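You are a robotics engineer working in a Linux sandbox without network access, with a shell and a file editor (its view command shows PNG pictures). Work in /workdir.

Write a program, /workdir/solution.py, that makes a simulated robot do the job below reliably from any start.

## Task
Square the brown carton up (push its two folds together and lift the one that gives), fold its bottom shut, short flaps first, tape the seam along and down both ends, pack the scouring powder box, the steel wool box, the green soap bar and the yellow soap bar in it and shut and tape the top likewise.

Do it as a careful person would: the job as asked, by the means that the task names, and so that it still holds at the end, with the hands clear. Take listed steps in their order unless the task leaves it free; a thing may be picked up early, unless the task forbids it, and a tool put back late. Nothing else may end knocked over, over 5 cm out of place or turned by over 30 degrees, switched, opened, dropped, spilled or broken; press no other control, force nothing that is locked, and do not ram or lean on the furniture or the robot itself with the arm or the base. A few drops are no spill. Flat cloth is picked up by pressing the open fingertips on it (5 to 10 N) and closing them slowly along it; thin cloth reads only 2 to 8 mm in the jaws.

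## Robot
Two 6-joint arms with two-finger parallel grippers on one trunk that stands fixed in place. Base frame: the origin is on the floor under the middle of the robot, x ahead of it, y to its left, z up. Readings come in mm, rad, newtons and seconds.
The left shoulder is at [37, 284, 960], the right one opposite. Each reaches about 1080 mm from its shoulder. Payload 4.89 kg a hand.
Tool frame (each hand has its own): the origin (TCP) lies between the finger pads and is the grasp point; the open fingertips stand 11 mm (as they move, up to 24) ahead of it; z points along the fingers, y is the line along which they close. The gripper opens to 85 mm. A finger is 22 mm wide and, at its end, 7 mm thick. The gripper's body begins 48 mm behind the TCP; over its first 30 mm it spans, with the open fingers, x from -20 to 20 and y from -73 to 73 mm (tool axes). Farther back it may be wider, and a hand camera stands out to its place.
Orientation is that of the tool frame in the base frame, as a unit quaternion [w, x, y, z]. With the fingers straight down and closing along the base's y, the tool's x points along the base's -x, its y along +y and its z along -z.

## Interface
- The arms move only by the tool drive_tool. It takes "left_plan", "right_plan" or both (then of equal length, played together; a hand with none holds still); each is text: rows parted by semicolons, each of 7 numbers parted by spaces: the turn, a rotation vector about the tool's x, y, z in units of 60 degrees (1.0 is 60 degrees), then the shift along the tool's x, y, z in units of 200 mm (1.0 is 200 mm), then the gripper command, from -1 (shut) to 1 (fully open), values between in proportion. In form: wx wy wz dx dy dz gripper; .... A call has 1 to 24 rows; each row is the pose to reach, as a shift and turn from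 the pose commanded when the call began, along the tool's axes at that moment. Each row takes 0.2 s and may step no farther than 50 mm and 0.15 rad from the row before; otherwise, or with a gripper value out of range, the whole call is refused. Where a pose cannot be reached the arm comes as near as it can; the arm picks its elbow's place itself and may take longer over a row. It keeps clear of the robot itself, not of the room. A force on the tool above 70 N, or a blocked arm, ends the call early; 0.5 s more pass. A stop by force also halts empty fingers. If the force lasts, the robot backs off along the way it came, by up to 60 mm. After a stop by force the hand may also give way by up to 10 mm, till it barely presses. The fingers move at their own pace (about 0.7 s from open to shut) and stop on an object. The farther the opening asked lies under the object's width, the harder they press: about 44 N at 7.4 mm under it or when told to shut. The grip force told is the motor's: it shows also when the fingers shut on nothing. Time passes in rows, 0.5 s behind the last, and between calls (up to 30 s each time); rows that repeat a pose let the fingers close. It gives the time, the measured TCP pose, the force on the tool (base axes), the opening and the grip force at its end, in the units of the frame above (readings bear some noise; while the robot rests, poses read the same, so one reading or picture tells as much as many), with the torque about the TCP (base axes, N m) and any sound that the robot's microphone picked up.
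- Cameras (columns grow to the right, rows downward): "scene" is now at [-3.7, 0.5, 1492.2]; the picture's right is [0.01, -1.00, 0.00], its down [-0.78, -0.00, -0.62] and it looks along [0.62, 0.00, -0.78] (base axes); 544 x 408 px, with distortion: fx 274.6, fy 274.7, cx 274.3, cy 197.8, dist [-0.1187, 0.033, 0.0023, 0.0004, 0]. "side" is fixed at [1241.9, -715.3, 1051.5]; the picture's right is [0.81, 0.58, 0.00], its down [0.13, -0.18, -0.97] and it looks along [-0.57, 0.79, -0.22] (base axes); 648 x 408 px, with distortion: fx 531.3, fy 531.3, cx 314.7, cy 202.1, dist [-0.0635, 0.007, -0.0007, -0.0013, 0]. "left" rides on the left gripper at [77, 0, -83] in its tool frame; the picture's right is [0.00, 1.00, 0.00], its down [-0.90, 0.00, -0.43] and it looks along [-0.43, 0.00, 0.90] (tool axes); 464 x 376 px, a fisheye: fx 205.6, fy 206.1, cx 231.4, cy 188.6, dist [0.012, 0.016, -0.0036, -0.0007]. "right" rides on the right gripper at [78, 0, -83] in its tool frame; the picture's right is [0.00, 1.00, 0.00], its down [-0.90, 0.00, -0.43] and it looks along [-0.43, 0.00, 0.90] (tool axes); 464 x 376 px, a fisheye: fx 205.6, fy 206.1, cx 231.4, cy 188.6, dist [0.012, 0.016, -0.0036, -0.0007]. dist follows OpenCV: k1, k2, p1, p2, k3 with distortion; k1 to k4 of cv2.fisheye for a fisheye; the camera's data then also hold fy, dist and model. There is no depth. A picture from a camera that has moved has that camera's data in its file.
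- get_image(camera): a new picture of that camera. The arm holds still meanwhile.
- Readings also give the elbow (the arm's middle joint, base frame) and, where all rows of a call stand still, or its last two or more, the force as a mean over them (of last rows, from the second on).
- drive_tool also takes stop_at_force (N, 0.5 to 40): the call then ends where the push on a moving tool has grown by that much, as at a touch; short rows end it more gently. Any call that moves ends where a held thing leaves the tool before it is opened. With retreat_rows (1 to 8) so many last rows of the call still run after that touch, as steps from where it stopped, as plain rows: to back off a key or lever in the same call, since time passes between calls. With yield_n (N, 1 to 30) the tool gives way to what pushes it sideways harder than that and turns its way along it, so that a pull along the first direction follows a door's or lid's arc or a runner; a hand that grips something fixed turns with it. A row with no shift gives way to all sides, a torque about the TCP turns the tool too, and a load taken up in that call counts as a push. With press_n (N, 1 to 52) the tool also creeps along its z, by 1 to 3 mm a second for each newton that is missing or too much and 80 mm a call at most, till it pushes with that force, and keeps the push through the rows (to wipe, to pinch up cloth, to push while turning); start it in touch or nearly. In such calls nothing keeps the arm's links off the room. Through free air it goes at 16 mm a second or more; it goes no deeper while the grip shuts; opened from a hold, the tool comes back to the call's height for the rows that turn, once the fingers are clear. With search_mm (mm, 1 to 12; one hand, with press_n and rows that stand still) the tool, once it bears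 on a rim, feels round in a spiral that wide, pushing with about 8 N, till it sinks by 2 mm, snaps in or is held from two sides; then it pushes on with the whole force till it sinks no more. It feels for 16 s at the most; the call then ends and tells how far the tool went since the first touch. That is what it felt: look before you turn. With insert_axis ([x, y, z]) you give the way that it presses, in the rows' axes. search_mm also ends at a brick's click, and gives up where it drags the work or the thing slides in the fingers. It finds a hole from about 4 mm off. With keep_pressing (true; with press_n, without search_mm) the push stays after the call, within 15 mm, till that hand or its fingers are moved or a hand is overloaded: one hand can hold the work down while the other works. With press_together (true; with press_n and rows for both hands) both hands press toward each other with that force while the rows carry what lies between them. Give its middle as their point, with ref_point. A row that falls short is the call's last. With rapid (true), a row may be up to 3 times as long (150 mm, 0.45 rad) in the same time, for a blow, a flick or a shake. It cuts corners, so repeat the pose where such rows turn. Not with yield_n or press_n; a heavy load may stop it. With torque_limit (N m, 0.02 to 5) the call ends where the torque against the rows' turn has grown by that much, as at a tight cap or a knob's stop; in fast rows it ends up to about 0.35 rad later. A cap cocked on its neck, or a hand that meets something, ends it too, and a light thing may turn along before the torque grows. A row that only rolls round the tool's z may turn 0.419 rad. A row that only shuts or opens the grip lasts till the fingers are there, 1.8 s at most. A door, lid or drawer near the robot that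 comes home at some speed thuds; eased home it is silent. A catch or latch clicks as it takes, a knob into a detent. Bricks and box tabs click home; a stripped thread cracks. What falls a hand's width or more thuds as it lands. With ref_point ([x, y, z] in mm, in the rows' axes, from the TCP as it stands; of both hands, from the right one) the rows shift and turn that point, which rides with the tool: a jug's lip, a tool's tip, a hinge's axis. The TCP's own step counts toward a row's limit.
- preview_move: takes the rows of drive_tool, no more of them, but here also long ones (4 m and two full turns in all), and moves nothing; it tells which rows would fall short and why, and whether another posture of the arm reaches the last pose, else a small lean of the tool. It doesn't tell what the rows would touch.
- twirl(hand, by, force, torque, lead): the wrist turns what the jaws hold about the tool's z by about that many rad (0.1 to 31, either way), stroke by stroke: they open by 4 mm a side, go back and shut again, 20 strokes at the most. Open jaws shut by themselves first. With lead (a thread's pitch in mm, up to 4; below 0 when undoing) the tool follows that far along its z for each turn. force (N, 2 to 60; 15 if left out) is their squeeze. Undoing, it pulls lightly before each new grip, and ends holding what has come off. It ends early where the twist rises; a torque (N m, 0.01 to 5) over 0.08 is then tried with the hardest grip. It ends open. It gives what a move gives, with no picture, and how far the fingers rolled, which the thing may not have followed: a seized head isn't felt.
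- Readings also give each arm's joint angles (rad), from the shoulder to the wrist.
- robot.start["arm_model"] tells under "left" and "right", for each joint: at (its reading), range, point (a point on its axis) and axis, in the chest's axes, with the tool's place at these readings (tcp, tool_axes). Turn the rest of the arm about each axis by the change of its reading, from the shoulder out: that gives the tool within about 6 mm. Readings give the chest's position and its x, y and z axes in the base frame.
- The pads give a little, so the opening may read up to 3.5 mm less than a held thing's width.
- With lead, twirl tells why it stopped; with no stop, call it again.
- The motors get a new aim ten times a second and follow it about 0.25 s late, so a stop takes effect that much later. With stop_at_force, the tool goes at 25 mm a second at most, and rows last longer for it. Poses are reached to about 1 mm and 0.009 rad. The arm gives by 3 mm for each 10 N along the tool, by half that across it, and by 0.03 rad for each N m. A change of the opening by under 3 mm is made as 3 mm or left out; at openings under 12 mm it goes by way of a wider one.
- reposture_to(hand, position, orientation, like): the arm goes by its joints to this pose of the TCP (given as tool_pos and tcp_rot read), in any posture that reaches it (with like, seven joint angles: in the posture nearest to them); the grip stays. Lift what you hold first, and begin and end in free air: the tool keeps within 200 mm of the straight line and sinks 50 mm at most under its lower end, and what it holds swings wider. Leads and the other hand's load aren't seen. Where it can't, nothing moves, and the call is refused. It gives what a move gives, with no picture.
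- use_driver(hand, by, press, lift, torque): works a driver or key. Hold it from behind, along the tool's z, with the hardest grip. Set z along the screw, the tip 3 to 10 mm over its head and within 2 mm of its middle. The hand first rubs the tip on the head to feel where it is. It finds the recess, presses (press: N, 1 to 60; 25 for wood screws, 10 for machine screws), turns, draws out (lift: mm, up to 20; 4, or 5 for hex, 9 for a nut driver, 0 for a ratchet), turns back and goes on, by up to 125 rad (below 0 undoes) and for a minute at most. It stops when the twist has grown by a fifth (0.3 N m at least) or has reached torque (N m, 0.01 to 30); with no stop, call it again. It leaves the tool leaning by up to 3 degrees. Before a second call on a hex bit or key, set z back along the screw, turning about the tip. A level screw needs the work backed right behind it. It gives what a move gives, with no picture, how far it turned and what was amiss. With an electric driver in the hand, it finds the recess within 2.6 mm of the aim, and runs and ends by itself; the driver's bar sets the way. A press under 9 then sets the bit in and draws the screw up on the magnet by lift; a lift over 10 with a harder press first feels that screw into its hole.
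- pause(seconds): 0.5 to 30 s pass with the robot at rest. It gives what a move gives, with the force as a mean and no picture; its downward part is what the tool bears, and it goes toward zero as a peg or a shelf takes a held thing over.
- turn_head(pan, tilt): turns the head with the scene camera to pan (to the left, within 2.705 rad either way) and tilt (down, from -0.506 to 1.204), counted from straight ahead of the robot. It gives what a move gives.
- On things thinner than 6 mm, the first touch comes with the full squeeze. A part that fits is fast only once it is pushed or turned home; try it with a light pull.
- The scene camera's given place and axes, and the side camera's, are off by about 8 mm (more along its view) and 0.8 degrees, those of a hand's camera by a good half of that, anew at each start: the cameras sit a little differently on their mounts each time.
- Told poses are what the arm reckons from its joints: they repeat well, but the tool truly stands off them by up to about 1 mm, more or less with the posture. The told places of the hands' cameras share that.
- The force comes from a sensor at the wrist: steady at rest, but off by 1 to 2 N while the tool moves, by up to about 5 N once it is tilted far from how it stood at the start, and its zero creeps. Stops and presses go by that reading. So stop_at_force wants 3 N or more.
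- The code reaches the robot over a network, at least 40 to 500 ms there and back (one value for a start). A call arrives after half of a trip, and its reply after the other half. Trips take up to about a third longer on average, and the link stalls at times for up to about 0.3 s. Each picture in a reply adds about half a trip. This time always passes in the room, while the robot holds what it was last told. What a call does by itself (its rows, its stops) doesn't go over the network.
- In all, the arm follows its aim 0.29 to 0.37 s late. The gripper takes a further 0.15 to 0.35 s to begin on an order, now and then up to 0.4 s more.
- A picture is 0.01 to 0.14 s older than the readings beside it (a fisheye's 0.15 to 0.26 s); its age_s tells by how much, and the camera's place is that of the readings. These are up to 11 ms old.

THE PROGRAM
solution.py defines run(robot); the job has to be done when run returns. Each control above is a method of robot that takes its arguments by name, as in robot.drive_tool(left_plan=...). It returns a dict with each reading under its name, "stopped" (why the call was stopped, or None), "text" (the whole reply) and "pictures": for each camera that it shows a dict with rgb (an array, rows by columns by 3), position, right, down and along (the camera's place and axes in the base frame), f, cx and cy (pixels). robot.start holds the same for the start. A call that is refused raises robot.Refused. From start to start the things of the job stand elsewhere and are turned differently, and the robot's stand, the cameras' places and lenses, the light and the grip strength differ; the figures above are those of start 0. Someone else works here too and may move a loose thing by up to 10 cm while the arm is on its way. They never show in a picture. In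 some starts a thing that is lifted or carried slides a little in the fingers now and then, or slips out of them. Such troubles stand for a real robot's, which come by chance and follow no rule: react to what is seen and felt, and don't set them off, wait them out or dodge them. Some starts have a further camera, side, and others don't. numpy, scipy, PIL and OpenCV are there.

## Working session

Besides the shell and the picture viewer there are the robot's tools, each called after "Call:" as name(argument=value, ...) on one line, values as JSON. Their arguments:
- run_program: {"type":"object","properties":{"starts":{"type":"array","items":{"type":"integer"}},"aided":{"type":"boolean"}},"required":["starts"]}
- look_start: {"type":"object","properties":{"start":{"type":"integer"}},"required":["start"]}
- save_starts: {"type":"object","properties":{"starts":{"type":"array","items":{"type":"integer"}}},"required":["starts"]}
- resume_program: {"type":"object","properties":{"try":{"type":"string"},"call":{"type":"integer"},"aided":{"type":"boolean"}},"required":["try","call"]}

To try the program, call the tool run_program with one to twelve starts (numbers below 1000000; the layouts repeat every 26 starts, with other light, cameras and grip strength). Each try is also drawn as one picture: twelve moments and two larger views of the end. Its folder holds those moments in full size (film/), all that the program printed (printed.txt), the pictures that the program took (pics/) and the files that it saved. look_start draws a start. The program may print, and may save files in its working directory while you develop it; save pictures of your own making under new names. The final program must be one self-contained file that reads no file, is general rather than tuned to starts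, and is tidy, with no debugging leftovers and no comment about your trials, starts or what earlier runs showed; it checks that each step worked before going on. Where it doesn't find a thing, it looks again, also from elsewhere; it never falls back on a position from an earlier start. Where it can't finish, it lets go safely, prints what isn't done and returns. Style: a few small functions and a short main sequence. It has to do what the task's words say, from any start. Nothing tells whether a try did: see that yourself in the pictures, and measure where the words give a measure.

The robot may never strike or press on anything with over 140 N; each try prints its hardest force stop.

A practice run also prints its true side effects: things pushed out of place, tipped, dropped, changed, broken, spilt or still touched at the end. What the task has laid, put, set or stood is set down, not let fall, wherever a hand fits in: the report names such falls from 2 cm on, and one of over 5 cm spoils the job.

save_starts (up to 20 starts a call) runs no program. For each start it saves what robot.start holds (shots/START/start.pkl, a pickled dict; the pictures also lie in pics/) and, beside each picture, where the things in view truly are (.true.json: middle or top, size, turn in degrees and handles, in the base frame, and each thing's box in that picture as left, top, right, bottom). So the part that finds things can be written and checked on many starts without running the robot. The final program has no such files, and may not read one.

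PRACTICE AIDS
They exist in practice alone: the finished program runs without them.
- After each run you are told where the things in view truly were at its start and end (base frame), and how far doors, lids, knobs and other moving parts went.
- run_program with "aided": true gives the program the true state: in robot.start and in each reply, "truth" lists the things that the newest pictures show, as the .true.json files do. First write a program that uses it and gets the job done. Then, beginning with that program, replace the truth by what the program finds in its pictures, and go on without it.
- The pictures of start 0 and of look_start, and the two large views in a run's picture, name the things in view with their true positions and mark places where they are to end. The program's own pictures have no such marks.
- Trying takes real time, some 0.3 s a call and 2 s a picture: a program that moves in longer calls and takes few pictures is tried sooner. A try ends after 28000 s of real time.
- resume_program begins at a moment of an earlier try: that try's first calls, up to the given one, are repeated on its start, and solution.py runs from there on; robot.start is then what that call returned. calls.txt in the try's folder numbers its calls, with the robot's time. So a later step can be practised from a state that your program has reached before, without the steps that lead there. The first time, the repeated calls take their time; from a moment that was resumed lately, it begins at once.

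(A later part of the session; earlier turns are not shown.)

View /workdir/tmp/a.png

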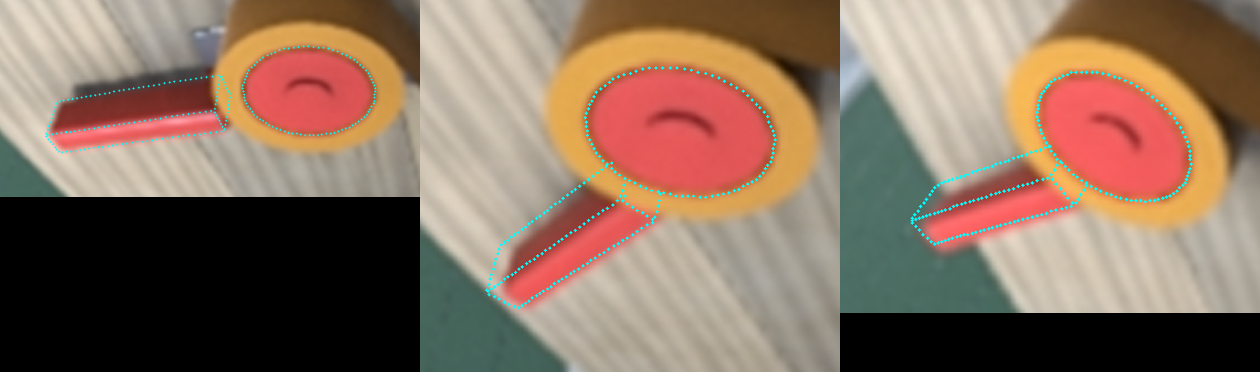

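```bash
cd /workdir && wc -l src/*.py dev/*.py && cat mk.py && cat src/a_geo.py src/d_arm.py src/e_bot.py
```

```text
    98 src/a_geo.py
   185 src/b_vis.py
   144 src/c_things.py
   143 src/d_arm.py
   154 src/e_bot.py
   111 src/f_poses.py
   172 src/g_plan.py
   116 src/h_look.py
   144 src/i_square.py
   154 src/j_seal.py
    81 src/k_pack.py
    65 src/z_main.py
     9 dev/cshow.py
    42 dev/dbg.py
    18 dev/dv.py
    13 dev/e1.py
    27 dev/e10.py
    26 dev/e11.py
    16 dev/e12.py
    28 dev/e13.py
     9 dev/e14.py
    10 dev/e15.py
    20 dev/e2.py
    17 dev/e3.py
    48 dev/e4.py
    29 dev/e5.py
    22 dev/e6.py
    23 dev/e7.py
    12 dev/e8.py
    17 dev/e9.py
     2 dev/ed.py
   200 dev/lib0.py
    49 dev/main.py
    18 dev/show.py
    37 dev/util.py
    37 dev/world.py
    25 dev/x1.py
    47 dev/x2.py
    14 dev/x3.py
     4 dev/x4.py
    28 dev/x5.py
  2414 total
#!/usr/bin/env python3
# usage: mk.py [-v] [last] [run first]
import sys,glob,base64,pickle,py_compile
a=[x for x in sys.argv[1:] if x!='-v']; last=int(a[0]) if a else 99; st=''; first=0
if len(a)>1:
    d=sorted(glob.glob(f'/workdir/runs/{a[1]}*'))[0]; first=int(a[2]); b=open(f'{d}/state_{first}.pkl','rb').read(); st=base64.b64encode(b).decode(); print('resume',d.split('/')[-1],'call',pickle.loads(b)['calls'])
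s=''.join(open(f).read() for f in sorted(glob.glob('/workdir/src/*.py'))+['/workdir/dev/dbg.py','/workdir/dev/main.py'])
open('/workdir/solution.py','w').write(s+f'FIRST,LAST,STATE={first},{last},{st!r}\nVERBOSE[0]={"-v" in sys.argv}\n'); py_compile.compile('/workdir/solution.py',doraise=True)
"""Erects a flat carton, tapes its bottom, packs four goods in it and tapes its top.

Lengths are in mm and angles in degrees, except for joint angles. Poses are 4 x 4 matrices.
"""
import collections
import contextlib
import functools
import itertools

import cv2
import numpy as np
from numpy.linalg import inv, norm
from scipy.ndimage import gaussian_filter1d
from scipy.spatial.transform import Rotation

# ---------------------------------------------------------------- geometry

X, Y, Z = np.eye(3)


def sind(angle):
    return np.sin(np.radians(angle))


def cosd(angle):
    return np.cos(np.radians(angle))


def unit(v):
    return np.asarray(v, float) / (norm(v, axis=-1, keepdims=True) + 1e-12)


def shift(*offset):
    T = np.eye(4)
    T[:3, 3] = np.ravel(offset)
    return T


def turn(axis, angle, about=(0, 0, 0)):
    T = np.eye(4)
    T[:3, :3] = cv2.Rodrigues(unit(axis) * np.radians(angle))[0]
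    T[:3, 3] = about - T[:3, :3] @ about
    return T


def pose(place, z, x):
    """The frame at a place with the given z axis and an x axis as near to x as can be."""
    z, y = unit(z), unit(np.cross(z, x))
    T = shift(place)
    T[:3, :3] = np.transpose([np.cross(y, z), y, z])
    return T


def level(x, y, z, yaw):
    return shift(x, y, z) @ turn(Z, yaw)


def yaw_of(T):
    return np.degrees(np.arctan2(T[..., 1, 0], T[..., 0, 0]))


def at(T, points):
    return np.asarray(points, float) @ T[:3, :3].T + T[:3, 3]


def rotvec(T):
    return Rotation.from_matrix(T[:3, :3]).as_rotvec()


def gap(A, B):
    """Distance and angle between two poses."""
    return norm(A[:3, 3] - B[:3, 3]), np.degrees(norm(rotvec(inv(A) @ B)))


def close(A, B, distance, angle):
    return max(np.divide(gap(A, B), (distance, angle))) < 1


def between(A, B, share):
    T = shift(A[:3, 3] + share * (B[:3, 3] - A[:3, 3]))
    T[:3, :3] = A[:3, :3] @ cv2.Rodrigues(share * rotvec(inv(A) @ B))[0]
    return T


def plate(corner, one, other):
    return np.asarray(corner, float) + np.array([[0, 0], [1, 0], [1, 1], [0, 1]]) @ np.array([one, other])


def disc(x, y, z, radius):
    return np.array([(x + radius * cosd(a), y + radius * sind(a), z) for a in range(0, 360, 20)])


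def block(low, high):
    """The top and the four sides of a box."""
    a, b, c = np.diag(np.subtract(high, low))
    return [plate(high, -a, -b), plate(low, a, c), plate(low, b, c), plate(high, -a, -c), plate(high, -b, -c)]


# ---------------------------------------------------------------- the arms' shape and reach

L, R = 'left', 'right'
OTHER = {L: R, R: L}
MIRROR = {L: np.array([1, -1, 1]), R: np.ones(3)}
SHOULDER = np.array([60, -420, 960])
UPPER_ARM, FOREARM, WRIST_ASIDE, WRIST_ON, HAND = 425, 392, 134, 100, 242
JOINT_RANGE = np.array([[-1.2, -1.0, 0.0, -1.1, 0.15, -3.05], [1.6, 1.9, 2.8, 4.7, 2.9, 3.05]])
HAND_CAMERA = np.array([77, 0, -83])
PARKED = {L: pose((440, 330, 1090), (0.45, -0.3, -0.85), -X), R: pose((470, -420, 1090), (0.45, 0.3, -0.85), -X)}


def ahead(opening):
    """How far the fingertips stand ahead of the TCP."""
    return np.interp(opening, [0, 20, 40, 60, 85], [24, 23.5, 21.3, 18, 11])


def dot(a, b):
    return np.sum(a * b, -1)


def arm_plane(swing):
    zero = 0 * swing
    return np.stack([np.cos(swing), np.sin(swing), zero], -1), np.stack([-np.sin(swing), np.cos(swing), zero], -1)


def joints_for(side, T):
    """Joint angles for tool poses, and the slack in reach and joint range (below 0: not reachable)."""
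    x, z, place = (T[..., :3, i] * MIRROR[side] for i in (0, 2, 3))
    wrist = place - HAND * z - SHOULDER
    radius = np.maximum(norm(wrist[..., :2], axis=-1), WRIST_ASIDE)
    swing = np.arctan2(wrist[..., 1], wrist[..., 0]) - np.arcsin(WRIST_ASIDE / radius)
    out, aside = arm_plane(swing)
    link = unit(np.cross(z, aside))
    end = wrist - WRIST_ON * link - WRIST_ASIDE * aside
    bend = np.arccos(np.clip((dot(end, end) - UPPER_ARM ** 2 - FOREARM ** 2) / (2 * UPPER_ARM * FOREARM), -1, 1))
    lift = np.arctan2(dot(end, out), end[..., 2]) - np.angle(UPPER_ARM + FOREARM * np.exp(1j * bend))
    nod = (lift + bend + np.arctan2(link[..., 2], dot(link, out)) + 1.33) % (2 * np.pi) - 1.33
    roll = np.arctan2(dot(np.cross(x, link), z), -dot(link, x))
    joints = np.stack([swing, lift, bend, nod, np.arccos(np.clip(dot(z, aside), -1, 1)), roll], -1)
    in_range = np.minimum(joints - JOINT_RANGE[0], JOINT_RANGE[1] - joints).min(-1)
    return joints, np.min([UPPER_ARM + FOREARM - 1 - norm(end, axis=-1), 200 * in_range, radius - 200], 0)


def links(side, joints):
    """Tool poses for joint angles, and the centres of the spheres that cover the arm."""
    swing, lift, bend, nod, tilt, roll = np.moveaxis(joints[..., None], -2, 0)
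    out, aside = arm_plane(swing[..., 0])
    upper, fore, link = (np.sin(a) * out + np.cos(a) * Z for a in (lift, lift + bend, lift + bend - nod + np.pi / 2))
    elbow = SHOULDER + UPPER_ARM * upper
    end = elbow + FOREARM * fore
    z = np.cross(aside, link) * np.sin(tilt) + aside * np.cos(tilt)
    x = -link * np.cos(roll) - np.cross(z, link) * np.sin(roll)
    x, z, place = (v * MIRROR[side] for v in (x, z, end + WRIST_ASIDE * aside + WRIST_ON * link + HAND * z))
    T = np.zeros(x.shape[:-1] + (4, 4)) + np.eye(4)
    T[..., :3, :] = np.stack([x, np.cross(z, x), z, place], -1)
    centres = ([elbow + 145 * aside - d * upper for d in (0, 90, 180)] + [end - d * fore for d in range(65, 400, 65)]
               + [end + d * aside for d in (-10, 55)] + [end + WRIST_ASIDE * aside + d * link for d in (-15, 45)])
    return T, np.stack(centres, -2) * MIRROR[side]


ARM_RADII = [75, 60, 55, 45, 45, 45, 45, 55, 62, 50, 45, 50, 45]


def hand_spheres(opening):
    """Rows of x, y, z and radius in the tool frame: first the fingers, then the body, the wrist and the camera."""
    half, tip = opening / 2, ahead(opening)
    finger = [(6, half + 4, tip - 5, 5), (-6, half + 4, tip - 5, 5), (0, half + 6, tip - 24, 10),
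              (0, half + 14, tip - 48, 15), (0, 48 + half / 5, -60, 18), (0, 20, -66, 22)]
    return np.array([(x, y * s, z, r) for x, y, z, r in finger for s in (1, -1)]
                    + [(0, 0, z, 43) for z in (-110, -155, -200)]
                    + [(0, 0, -255, 50), (85, 0, -92, 27), (55, 0, -118, 18), (-48, 0, -107, 25)])


def body(side, joints, opening, load=()):
    """Centres and radii of the spheres that cover an arm, its hand and what that holds."""
    T, arm = links(side, joints)
    hand = np.vstack([hand_spheres(opening), *load])
    centres = hand[:, :3] @ np.swapaxes(T[..., :3, :3], -1, -2) + T[..., None, :3, 3]
    return np.concatenate([centres, arm], -2), np.r_[hand[:, 3], ARM_RADII]


def clearance(spheres, solids):
    """The least distance from spheres to solids, each given as frame, low corner, high corner."""
    least = np.inf
    for frame, low, high in solids:
        local = at(inv(frame), spheres[0])
        beyond = np.maximum(np.subtract(low, local), local - high)
        least = np.minimum(least, norm(np.maximum(beyond, 0), axis=-1) + np.minimum(beyond.max(-1), 0) - spheres[1])
    return least.min(-1)


def separation(one, other):
    squares = dot(one[0], one[0])[..., None] + dot(other[0], other[0])[..., None, :]
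    distances = np.sqrt(abs(squares - 2 * one[0] @ np.swapaxes(other[0], -1, -2)))
    return (distances - one[1][:, None] - other[1]).min((-1, -2))


def search(merit, mean, spread, rounds=6, count=150):
    """Looks for the numbers with the highest merit by ever narrower sampling; gives merit and numbers."""
    random = np.random.default_rng(0)
    best, root = np.array([mean], float), np.diag(spread)
    for _ in range(rounds):
        tries = np.vstack([best, best[:3].mean(0) + random.standard_normal((count, len(spread))) @ root.T])
        merits = merit(tries)
        best = tries[np.argsort(-merits)[:count // 10]]
        root = np.linalg.cholesky(0.8 * np.atleast_2d(np.cov(best.T)) + 0.2 * root @ root.T)
    return merits.max(), best[0]


def polyline(corners, steps):
    shares = np.linspace(0, 1, steps + 1)[1:, None]
    points = corners[..., :-1, None, :] + shares * np.diff(corners, axis=-2)[..., None, :]
    return points.reshape(corners.shape[:-2] + (-1, corners.shape[-1]))


def route(start, goal, room):
    """Joint angles that lead from start to goal such that room(joints), the clearance, stays ample; or None."""
    ends = room(np.array([start, goal]))
    lever = np.array([700, 700, 500, 300, 300, 120])

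    def corners(detours):
        via = detours[:, :12].reshape(-1, 2, 6) + detours[:, None, 12:18]
        via += [start, goal] + np.clip(detours[:, 18:, None], 0, 1) * [goal - start, start - goal]
        return np.concatenate([via[:, :1] * 0 + start, via, via[:, :1] * 0 + goal], 1)

    def lack(path):
        wanted = [min(e, 35) + norm((path - q) * lever, axis=-1) / 6 for e, q in zip(ends, (start, goal))]
        return np.maximum(np.minimum(np.minimum(*wanted), 35) - room(path), 0).max(-1)

    def merit(detours):
        way = corners(detours)
        return -norm(np.diff(way, axis=1) * lever, axis=-1).sum(1) - 40 * lack(polyline(way, 12))

    straight = np.r_[np.zeros(18), 0.3, 0.3]
    for wide, rounds in ((0, 0), (0.12, 8), (0.3, 14), (0.5, 20)):
        detour = search(merit, straight, [wide / 2] * 12 + [wide] * 6 + [0.3] * 2, rounds)[1] if wide else straight
        path = polyline(corners(detour[None])[0], 40)
        if lack(path) < 5 or wide and room(path).min() > min(12, ends.min() - 3):
            return path
    return None


# ---------------------------------------------------------------- driving the robot


class Trouble(Exception):
    """A step did not work."""


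Load = collections.namedtuple('Load', 'name frame grasp spheres')


def tool_pose(reply, side):
    T = shift(reply[side + '_tool_pos'])
    T[:3, :3] = Rotation.from_quat(np.roll(reply[side + '_tcp_rot'], -1)).as_matrix()
    return T


class Bot:
    """The robot, with the poses last commanded and what is known of the things round it."""

    def __init__(self, robot):
        self.robot, self.reply = robot, robot.start
        self.aim = {side: self.tool(side) for side in (L, R)}
        self.opening = {side: min(85, self.width(side)) for side in (L, R)}
        self.loads = {}
        self.corrections = dict.fromkeys((L, R, 'scene'), (0, 0, 0))
        self.idle, self.holding_down = {L, R}, set()
        self.solids = {}
        self.note('robot', np.eye(4))
        self.sounds, self.gun_home, self.failures = '', None, 0
        self.table = 740  # the usual height of a table, till it is felt

    def tool(self, side):
        return tool_pose(self.reply, side)

    def width(self, side):
        return self.reply[side + '_gripper_width']

    def force(self, side):
        return np.array(self.reply[side + '_wrist_force'])

    def look(self, camera):
        return Picture(self.robot.get_image(camera=camera)['pictures'][camera], self.corrections[camera])

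    def drive(self, rows, **options):
        """One call of drive_tool; rows holds a list of poses for each hand that moves."""
        def text(side, T):
            step = inv(self.aim[side]) @ T
            numbers = (*rotvec(step) / np.radians(60), *step[:3, 3] / 200, self.opening[side] / 42.5 - 1)
            return ' '.join(f'{n:.5f}' for n in numbers)

        plans = {side + '_plan': '; '.join(text(side, T) for T in poses) for side, poses in rows.items()}
        try:
            self.reply = self.robot.drive_tool(**plans, **options)
        except self.robot.Refused as refusal:
            raise Trouble(f'a move was refused ({refusal})') from refusal
        self.sounds += self.reply.get('heard', '')
        stopped = self.reply['stopped'] or next((key for key in self.reply if 'out of reach' in key), '')
        for side in (L, R):
            self.aim[side] = self.tool(side) if stopped else rows.get(side, [self.aim[side]])[-1]
        return stopped

    def move(self, paths, openings=(), pace=45, hold=0, **options):
        """Takes hands together through their poses, at pace mm a row. Tells whether a touch ended it."""
        self.opening.update(openings)
        self.idle -= set(paths)
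        paths = {side: [self.aim[side], *np.reshape(path, (-1, 4, 4))] for side, path in paths.items()}
        rows = {side: [] for side in paths}
        for legs in zip(*(zip(path, path[1:]) for path in paths.values())):
            count = 1 + int(np.max([np.divide(gap(*leg), (pace, min(8.2, pace / 3))) for leg in legs]))
            for side, leg in zip(paths, legs):
                rows[side] += [between(*leg, (i + 1) / count) for i in range(count)]
        rows = {side: poses + poses[-1:] * hold for side, poses in rows.items()}
        while any(rows.values()):
            stopped, done = self.drive({side: poses[:24] for side, poses in rows.items()}, **options), 24
            self.check_loads(stopped)
            if 'as much as was asked' in stopped:
                return True
            if 'held thing left' in stopped:
                done = int(stopped.split()[3]) - 1
            elif stopped:
                raise Trouble(stopped)
            rows = {side: poses[done:] for side, poses in rows.items()}
        return False

    def check_loads(self, stopped):
        for side, load in list(self.loads.items()):
            empty = self.width(side) < 10 or self.reply[side + '_gripper_force'] < 3
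            if empty or 'held thing left' in stopped and side + ' hand' in stopped:
                del self.loads[side]
                self.note(load.name, shift((self.aim[side] - load.frame @ load.grasp)[:3, 3] * (1, 1, 0)) @ load.frame)
                raise Trouble(f'the {load.name} slipped out of the hand')

    def grip(self, side, opening):
        self.move({side: self.aim[side]}, {side: opening}, hold=2)
        return self.width(side)

    def back_off(self, *sides, by=60):
        self.move({side: self.aim[side] @ shift(0, 0, -by) for side in sides})
        self.idle |= set(sides)

    def rise(self, side, by=60):
        self.move({side: shift(by * Z) @ self.aim[side]})

    def note(self, name, frame, boxes=None):
        """Keeps where a thing is, and the boxes that cover it."""
        self.solids[name] = [(frame, low, high) for low, high in boxes or COVERS[name]]
        return frame

    def frame(self, name):
        return self.solids[name][0][0]

    def free_hands(self):
        return [side for side in (L, R) if side not in self.holding_down and side not in self.loads]

    def obstacles(self, *without):
        return [solid for name, parts in self.solids.items() if name not in without for solid in parts]

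    def joints(self, side):
        return joints_for(side, self.aim[side])[0]

    def spheres(self, side, joints=None):
        load = self.loads[side].spheres if side in self.loads else ()
        return body(side, self.joints(side) if joints is None else joints, self.opening[side], load)

    def room(self, side, joints):
        """The clearance of an arm at these joint angles from all things and from the other arm."""
        spheres = self.spheres(side, joints)
        return np.minimum(clearance(spheres, self.obstacles()), separation(spheres, self.spheres(OTHER[side])))

    def travel(self, side, goal, opening=None):
        """Takes a hand through free air to a pose. An idle arm that is in its way is parked first."""
        other = OTHER[side]
        if opening is not None:
            self.opening[side] = opening
        end, slack = joints_for(side, goal)
        if other in self.idle and separation(self.spheres(side, np.linspace(self.joints(side), end, 9)),
                                             self.spheres(other)).min() < 30:
            self.idle -= {side}
            self.park(other)
        path = route(self.joints(side), end, lambda joints: self.room(side, joints)) if slack > -1 else None
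        if path is None:
            raise Trouble(f'there is no free way for the {side} arm')
        poses, kept = links(side, path)[0], [self.aim[side]]
        for T, after in zip(poses, poses[1:]):
            if not close(kept[-1], after, 45, 8.2):
                kept.append(T)
        self.move({side: kept[1:] + [goal]})

    def park(self, *sides):
        for side in sides:
            if not close(self.aim[side], PARKED[side], 5, 5):
                self.travel(side, PARKED[side])
```

```bash
cd /workdir && cat src/f_poses.py src/g_plan.py
```

```text
# ---------------------------------------------------------------- how the hands stand in each step
#
# A stance is a tool pose with an opening. A beat holds the stances of the hands at one moment.
# Squaring is told in the frame of fold A: the folds A, B and C lie at x = 0, 220 and 370.
# Folding and taping are told in the frame of the rim: between the long flaps' creases, x along the seam.

GRASP = shift(-42, -19, 29) @ turn(Y, -30) @ pose((0, 0, 0), -Z, X)
GUN_LOAD = np.c_[at(inv(GRASP), [(36, 7, 29), (120, -40, 29), (-90, -19, 29), (-135, -19, 29)]), [58, 40, 22, 22]]


def leaning(toward, angle):
    """Where the fingers point when the hand leans toward a side."""
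    return -Z * cosd(angle) - toward * sind(angle)


def tips_on(place, normal, z, x, opening):
    """The stance in which both fingertips just touch a surface."""
    T = pose(place, z, x)
    return shift(11 * abs(T[:3, 0] @ normal) * normal) @ T @ shift(0, 0, -ahead(opening)), opening


def pressing(place, toward, lean, opening):
    return tips_on(place, Z, leaning(toward, lean), toward, opening)


def behind_fold(lean, off=0):
    return pose((-3 - off, 0, 1.5 + 22 * sind(lean)), leaning(-X, lean), -X) @ shift(11, 0, -ahead(40)), 40


def against_fold(x, z, lean=0):
    return pose((x, 0, z), leaning(-X, lean), X) @ shift(11, 0, 10 - ahead(40)), 40


def lifting_fold(angle, ease=0):
    """Follows fold C when the end wall has risen by an angle, pushing it toward fold A."""
    fold = np.array([220 + 150 * cosd(angle), 150 * sind(angle)])
    x, z = fold + unit(fold) * (ease + np.interp(angle, [7, 12, 20, 40, 90], [-19, -13, -8, -3, 3]))
    return against_fold(x, z + np.interp(angle, [30, 90], [4.5, -0.5]), np.degrees(np.arctan2(*fold[::-1])) - 3)


def pushing_wall(angle):
    reach, rise = (150, -4) if angle < 90 else (135, 14 - 4 * cosd(angle))
    return against_fold(220 + reach * cosd(angle) + 4 * sind(angle), reach * sind(angle) + rise,
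                        np.interp(angle, [35, 70], [-25, 0]))


def pinning_flap(y=-110, z=4):
    return pressing((150, y, z), -Y, 42, 40)


def on_flap(outward, angle, reach):
    """A point of the outer face of the flap on one side, and that face's normal."""
    crease = outward * (112, 77, 0) - 4 * abs(outward[0]) * Z
    normal = outward * cosd(angle) + Z * sind(angle)
    return crease + reach * (Z * cosd(angle) - outward * sind(angle)) + 2 * normal, normal


def folding(outward, angle, reach, opening):
    return tips_on(*on_flap(outward, angle, reach), leaning(outward, 35), outward, opening)


def folding_short_flaps(angle):
    """The left hand pushes the near flap; the open right hand hooks the far one with the inside of a finger."""
    far = pose(on_flap(X, angle, 34)[0], leaning(X, np.interp(angle, [0, 60], [10, 0])), -Y)
    return {L: folding(-X, angle + 0.25 * max(angle - 50, 0), 44, 60),
            R: (shift(-22 * Y) @ far @ shift(0, 42.5, -ahead(85)), 85)}


def spanning_flaps(z=-2):
    return pressing((0, -22, z), -Y, 0, 85)


def pinching_flap(angle):
    return turn(X, angle, (0, 77, 0)) @ pose((-97, 77, 55), leaning(-X, 55), -X), 40


def straddling_seam(z=2):
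    return pressing((-65, 0, z), -X, 20, 75)


def beside_seam(z=2):
    return pressing((0, 52, z), Y, 40, 60)


def rolling(x, z, pitch):
    """The gun stands over the seam with its roller's axis at x, z and its head pitched down."""
    return pose((x, 0, z), -Y, (cosd(pitch), 0, -sind(pitch))) @ shift(-ROLLER) @ GRASP, 0


def hugging(normal, aside, swing, cone):
    """Both fingertips on a wall, in the carton's own frame; the hand lies on a cone round the wall's normal."""
    z = -normal * cosd(cone) + (Z * cosd(swing) + np.cross(normal, Z) * sind(swing)) * sind(cone)
    return tips_on(normal * OUTSIDE + aside * abs(np.cross(normal, Z)), normal, z, normal, 40)


HUGS = {tuple(normal): np.array([[hugging(normal, aside, swing, cone)[0] for swing in range(0, 360, 12)
                                  for cone in (35, 48, 60, 68)] for aside in (-35, 0, 35)])
        for normal in (X, -X, Y, -Y)}
FLAT_TOUCHES = [pressing((220, 0, 13), toward, lean, 85) for toward in (X, -X) for lean in (0, 15, 30)]
GUN_TOUCHES = [pressing(HUB + out * toward, toward, lean, opening) for out, opening in ((10, 55), (25, 44), (36, 30))
               for toward in (at(turn(Z, angle), X) for angle in range(40, 200, 10)) for lean in (30, 40, 48, 55)]
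SQUARING = ([{L: behind_fold(0), R: against_fold(385, 12)}, {L: behind_fold(27), R: lifting_fold(86)}]
            + [{L: pinning_flap(), R: pushing_wall(angle)} for angle in (30, 80, 135)])
FOLDING = ([folding_short_flaps(angle) for angle in (-25, 90)]
           + [{L: stance, R: spanning_flaps()} for stance in (pinching_flap(0), pinching_flap(55), folding(Y, 10, 55, 60))]
           + [{L: folding(Y, 90, 55, 60), R: stance} for stance in (spanning_flaps(100), folding(-Y, -25, 55, 40))]
           + [{L: straddling_seam(60), R: folding(-Y, 90, 55, 40)}])
TAPING = ([{L: straddling_seam(), R: rolling(*place)} for place in ((140, -55, 93), (126, 20, 93), (60, 12, 90))]
          + [{L: beside_seam(), R: rolling(*place)} for place in ((0, 12, 75), (-132, 3, 30), (-122, -55, 25), (-170, -40, 54))])


# ---------------------------------------------------------------- choosing places and holds


def levels(rows, z):
    """Level frames at a height for rows of x, y and yaw."""
    return np.array([level(x, y, z, yaw) for x, y, yaw in rows])


def least(margins):
    """A soft minimum, so that the second tightest margin counts too."""
    return -12 * np.logaddexp.reduce(np.array(margins) / -12)


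def ease(bot, side, poses, opening, without=(), load=()):
    """The spare reach and room, in mm, for an array of tool poses. Only the fingers may come down to table and tray."""
    joints, margin = joints_for(side, poses)
    near = margin > -30
    centres, radii = body(side, joints[near], opening, load)
    margin[near] = least([margin[near], clearance((centres, radii), bot.obstacles('table', 'tray', *without)),
                          clearance((centres[:, 8:], radii[8:]), bot.solids['table'] + bot.solids['tray'])])
    return margin


def ease_along(bot, side, poses, opening, without=()):
    """The same for ways of the tool; the first axis of poses runs along them."""
    jerk = abs(np.diff(joints_for(side, poses)[0], axis=0)).max((0, -1))
    return np.minimum(ease(bot, side, poses, opening, without).min(0), 200 * (1.4 - jerk))


def beat_margins(bot, frames, beats, without=()):
    margins = []
    for beat in beats:
        stances = [(side, frames @ T, opening, GUN_LOAD if opening == 0 else ()) for side, (T, opening) in beat.items()]
        margins += [ease(bot, side, poses, opening, without, load) for side, poses, opening, load in stances]
        margins.append(separation(*(body(side, joints_for(side, poses)[0], opening, load)
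                                    for side, poses, opening, load in stances)) + 10)
    return margins


def stand_margins(bot, frames, faces, footing, without):
    """How far a thing's faces keep from other things, and how far its footing lies within the table."""
    def placed(frames, points):
        return points @ np.swapaxes(frames[:, :3, :3], 1, 2) + frames[:, None, :3, 3]

    edges = edge_points(faces, point_counts(faces, 14))[0]
    feet = placed(inv(bot.frame('table')) @ frames, footing)
    pillars = [(frame, low - 100 * Z, high + 100 * Z) for frame, low, high in bot.obstacles('table', *without)]
    return [clearance((placed(frames, edges), 0), pillars), (np.divide(TABLE, 2) - abs(feet))[..., :2].min((1, 2))]


def passage_margin(bot, name, goals, faces):
    """How far a thing keeps from the others while it is slid to each of the goals."""
    ways = np.array([between(bot.frame(name), goal, share) for goal in goals for share in (0.25, 0.5, 0.75)])
    return stand_margins(bot, ways, faces, faces[0], [name])[0].reshape(-1, 3).min(1)


def best_place(bot, margins, guess):
    """The level frame near a guess that leaves the widest margins; the guess itself if that is nearly as good."""
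    def merit(rows):
        return least(margins(levels(rows, bot.table))) - norm((rows - row) * (1, 1, 3), axis=1) / 40

    row = np.array([*guess[:2, 3], yaw_of(guess)])
    highest, best = search(merit, row, (60, 60, 30), 9, 300)
    return levels([best if highest > merit(row[None])[0] + 4 else row], bot.table)[0]


def squaring_place(bot):
    def margins(frames):
        return (beat_margins(bot, frames, SQUARING, ['flat carton'])
                + stand_margins(bot, frames, outline, plate((0, -115, 0), 200 * X, 180 * Y), ['flat carton'])
                + [passage_margin(bot, 'flat carton', frames, outline[:1]) + 20])

    outline = [plate((0, -127, 4), 370 * X, 254 * Y), plate((-25, -30, 4), 432 * X, 60 * Y)]
    return best_place(bot, margins, bot.frame('flat carton'))


def working_place(bot, rim):
    """Where the carton can be shut and taped, its rim being at a height."""
    def margins(frames):
        return (beat_margins(bot, frames @ shift(rim * Z), FOLDING + TAPING, ['carton', 'gun'])
                + stand_margins(bot, frames, [rectangle(228, 158, 4)], rectangle(228, 158), ['carton']))

    return best_place(bot, margins, level(*bot.frame('carton')[:3, 3], -25))


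def best_touch(bot, name, way, touches):
    """The hand and the stance with which a thing can be slid along a way; a wide stance steers it best."""
    poses, openings = map(np.array, zip(*touches))
    sides = bot.free_hands()
    margins = np.array([ease_along(bot, side, np.array(way)[:, None] @ poses, 60, [name]) for side in sides])
    hand, touch = divmod(np.argmax(np.minimum(margins, 12) + margins / 50 + openings / 5), len(touches))
    return sides[hand], touches[touch]


def gun_place(bot):
    """Where the right hand can take the gun up: where it lies, or else a place that it can be slid to."""
    def grasp_margins(frames):
        return [ease(bot, R, frames @ shift(up * Z) @ GRASP, 50, ['gun']) for up in (0, 40)]

    def margins(frames):
        room, footing = stand_margins(bot, frames, block(*COVERS['gun'][0]) + HANDLE, rectangle(160, 60), ['gun'])
        return [*(np.maximum(margin, margin / 4) for margin in grasp_margins(frames)),
                ease(bot, side, frames @ touch, opening, ['gun']), room - 25, footing]

    start = bot.frame('gun')
    side, (touch, opening) = best_touch(bot, 'gun', [start, start], GUN_TOUCHES)
    return start if np.min(grasp_margins(start[None])) > 3 else best_place(bot, margins, start)


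def carry_way(start, goal, extent, table, steps):
    return [rested(between(start, goal, share), extent, table + 10) for share in np.linspace(0, 1, steps)]


def hug_margins(bot, side, wall, frames, extent, judge):
    """How well an arm takes each hug of a wall, with its hand's body clear of the carton."""
    hugs, hand = HUGS[tuple(wall)], hand_spheres(40)[8:]
    own = clearance((hand[:, :3] @ np.swapaxes(hugs[..., :3, :3], 2, 3) + hugs[..., None, :3, 3], hand[:, 3]),
                    [(np.eye(4), *extent)])
    return np.minimum(judge(bot, side, np.array(frames)[:, None, None] @ hugs, 40, ['carton']), own + 15)


def best_hug(bot, start, goal, extent):
    """The best way for both hands to carry the carton between them: its margin and each hand's wall and pose."""
    way, options = np.array(carry_way(start, goal, extent, bot.table, 5)), [(-1000, None)]
    passage = stand_margins(bot, way[1:-1], block(*extent), np.eye(3), ['carton'])[0].min()
    for normal in (X, -X, Y, -Y):
        if (abs(way[:, 2, :3] @ normal) < 0.3).all() and (way[:, 1, :3] @ normal > 0).all():
            walls = {L: normal, R: -normal}
            margins = {side: hug_margins(bot, side, wall, [start @ shift(25 * wall), *way, goal @ shift(25 * wall)],
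                                         extent, ease_along) for side, wall in walls.items()}
            options += [(min(passage, *(margins[side][i].max() for side in walls)),
                         {side: (wall, HUGS[tuple(wall)][i, margins[side][i].argmax()]) for side, wall in walls.items()})
                        for i in range(3)]
    return max(options, key=lambda option: option[0])


def likely_carries(bot, stops, extent):
    """For each pair of resting frames, the margin of the best hug that suits both."""
    table = np.full((len(stops),) * 2, -1000.0)
    for normal in (X, -X, Y, -Y):
        apt = np.flatnonzero((abs(stops[:, 2, :3] @ normal) < 0.3) & (stops[:, 1, :3] @ normal > 0.2))
        hands = [hug_margins(bot, side, wall, stops[apt] @ shift(15 * wall), extent, ease)
                 for side, wall in ((L, normal), (R, -normal))]
        for i, left, right in zip(apt, *hands):
            shared = np.minimum(np.minimum(left, hands[0]).max(2), np.minimum(right, hands[1]).max(2))
            table[i, apt] = np.maximum(table[i, apt], shared.max(1))
    return np.where(np.einsum('aij,bij->ab', stops[:, :3, :3], stops[:, :3, :3]) > 0.5, table, -1000)


def carry_plan(bot, start, goal, extent):
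    """The frames in which to set the carton down on its way to the goal, that one included."""
    sides = [turn(X, angle) for angle in (0, 90, 180, 270)] + [turn(Y, angle) for angle in (90, 270)]
    rows = np.random.default_rng(0).normal([*(start + goal)[:2, 3] / 2, 0], (50, 50, 360), (900, 3))
    stops = np.array([rested(T @ sides[i % 6], extent, bot.table) for i, T in enumerate(levels(rows, 0))])
    free = np.min(stand_margins(bot, stops, block(*extent), np.vstack(block(*SHUT_BOX)), ['carton']), 0) > 15
    stops = np.array([start, goal, goal @ turn(Z, 180), *stops[free]])
    margins, tried = likely_carries(bot, stops, extent), set()
    while True:
        widths, paths, plans = margins[0], [[0, i] for i in range(len(stops))], []
        for carries in range(1, 5):
            plans += [(min(widths[end], 20) - 5 * carries, paths[end]) for end in (1, 2)]
            onward = np.minimum(widths[:, None], margins)
            widths, paths = onward.max(0), [paths[a] + [b] for b, a in enumerate(onward.argmax(0))]
        path = max(plans)[1]
        untried = set(zip(path, path[1:])) - tried
        if not untried:
            return list(stops[path[1:]])
        for a, b in untried:
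            margins[a, b] = min(margins[a, b], best_hug(bot, stops[a], stops[b], extent)[0])
        tried |= untried
```

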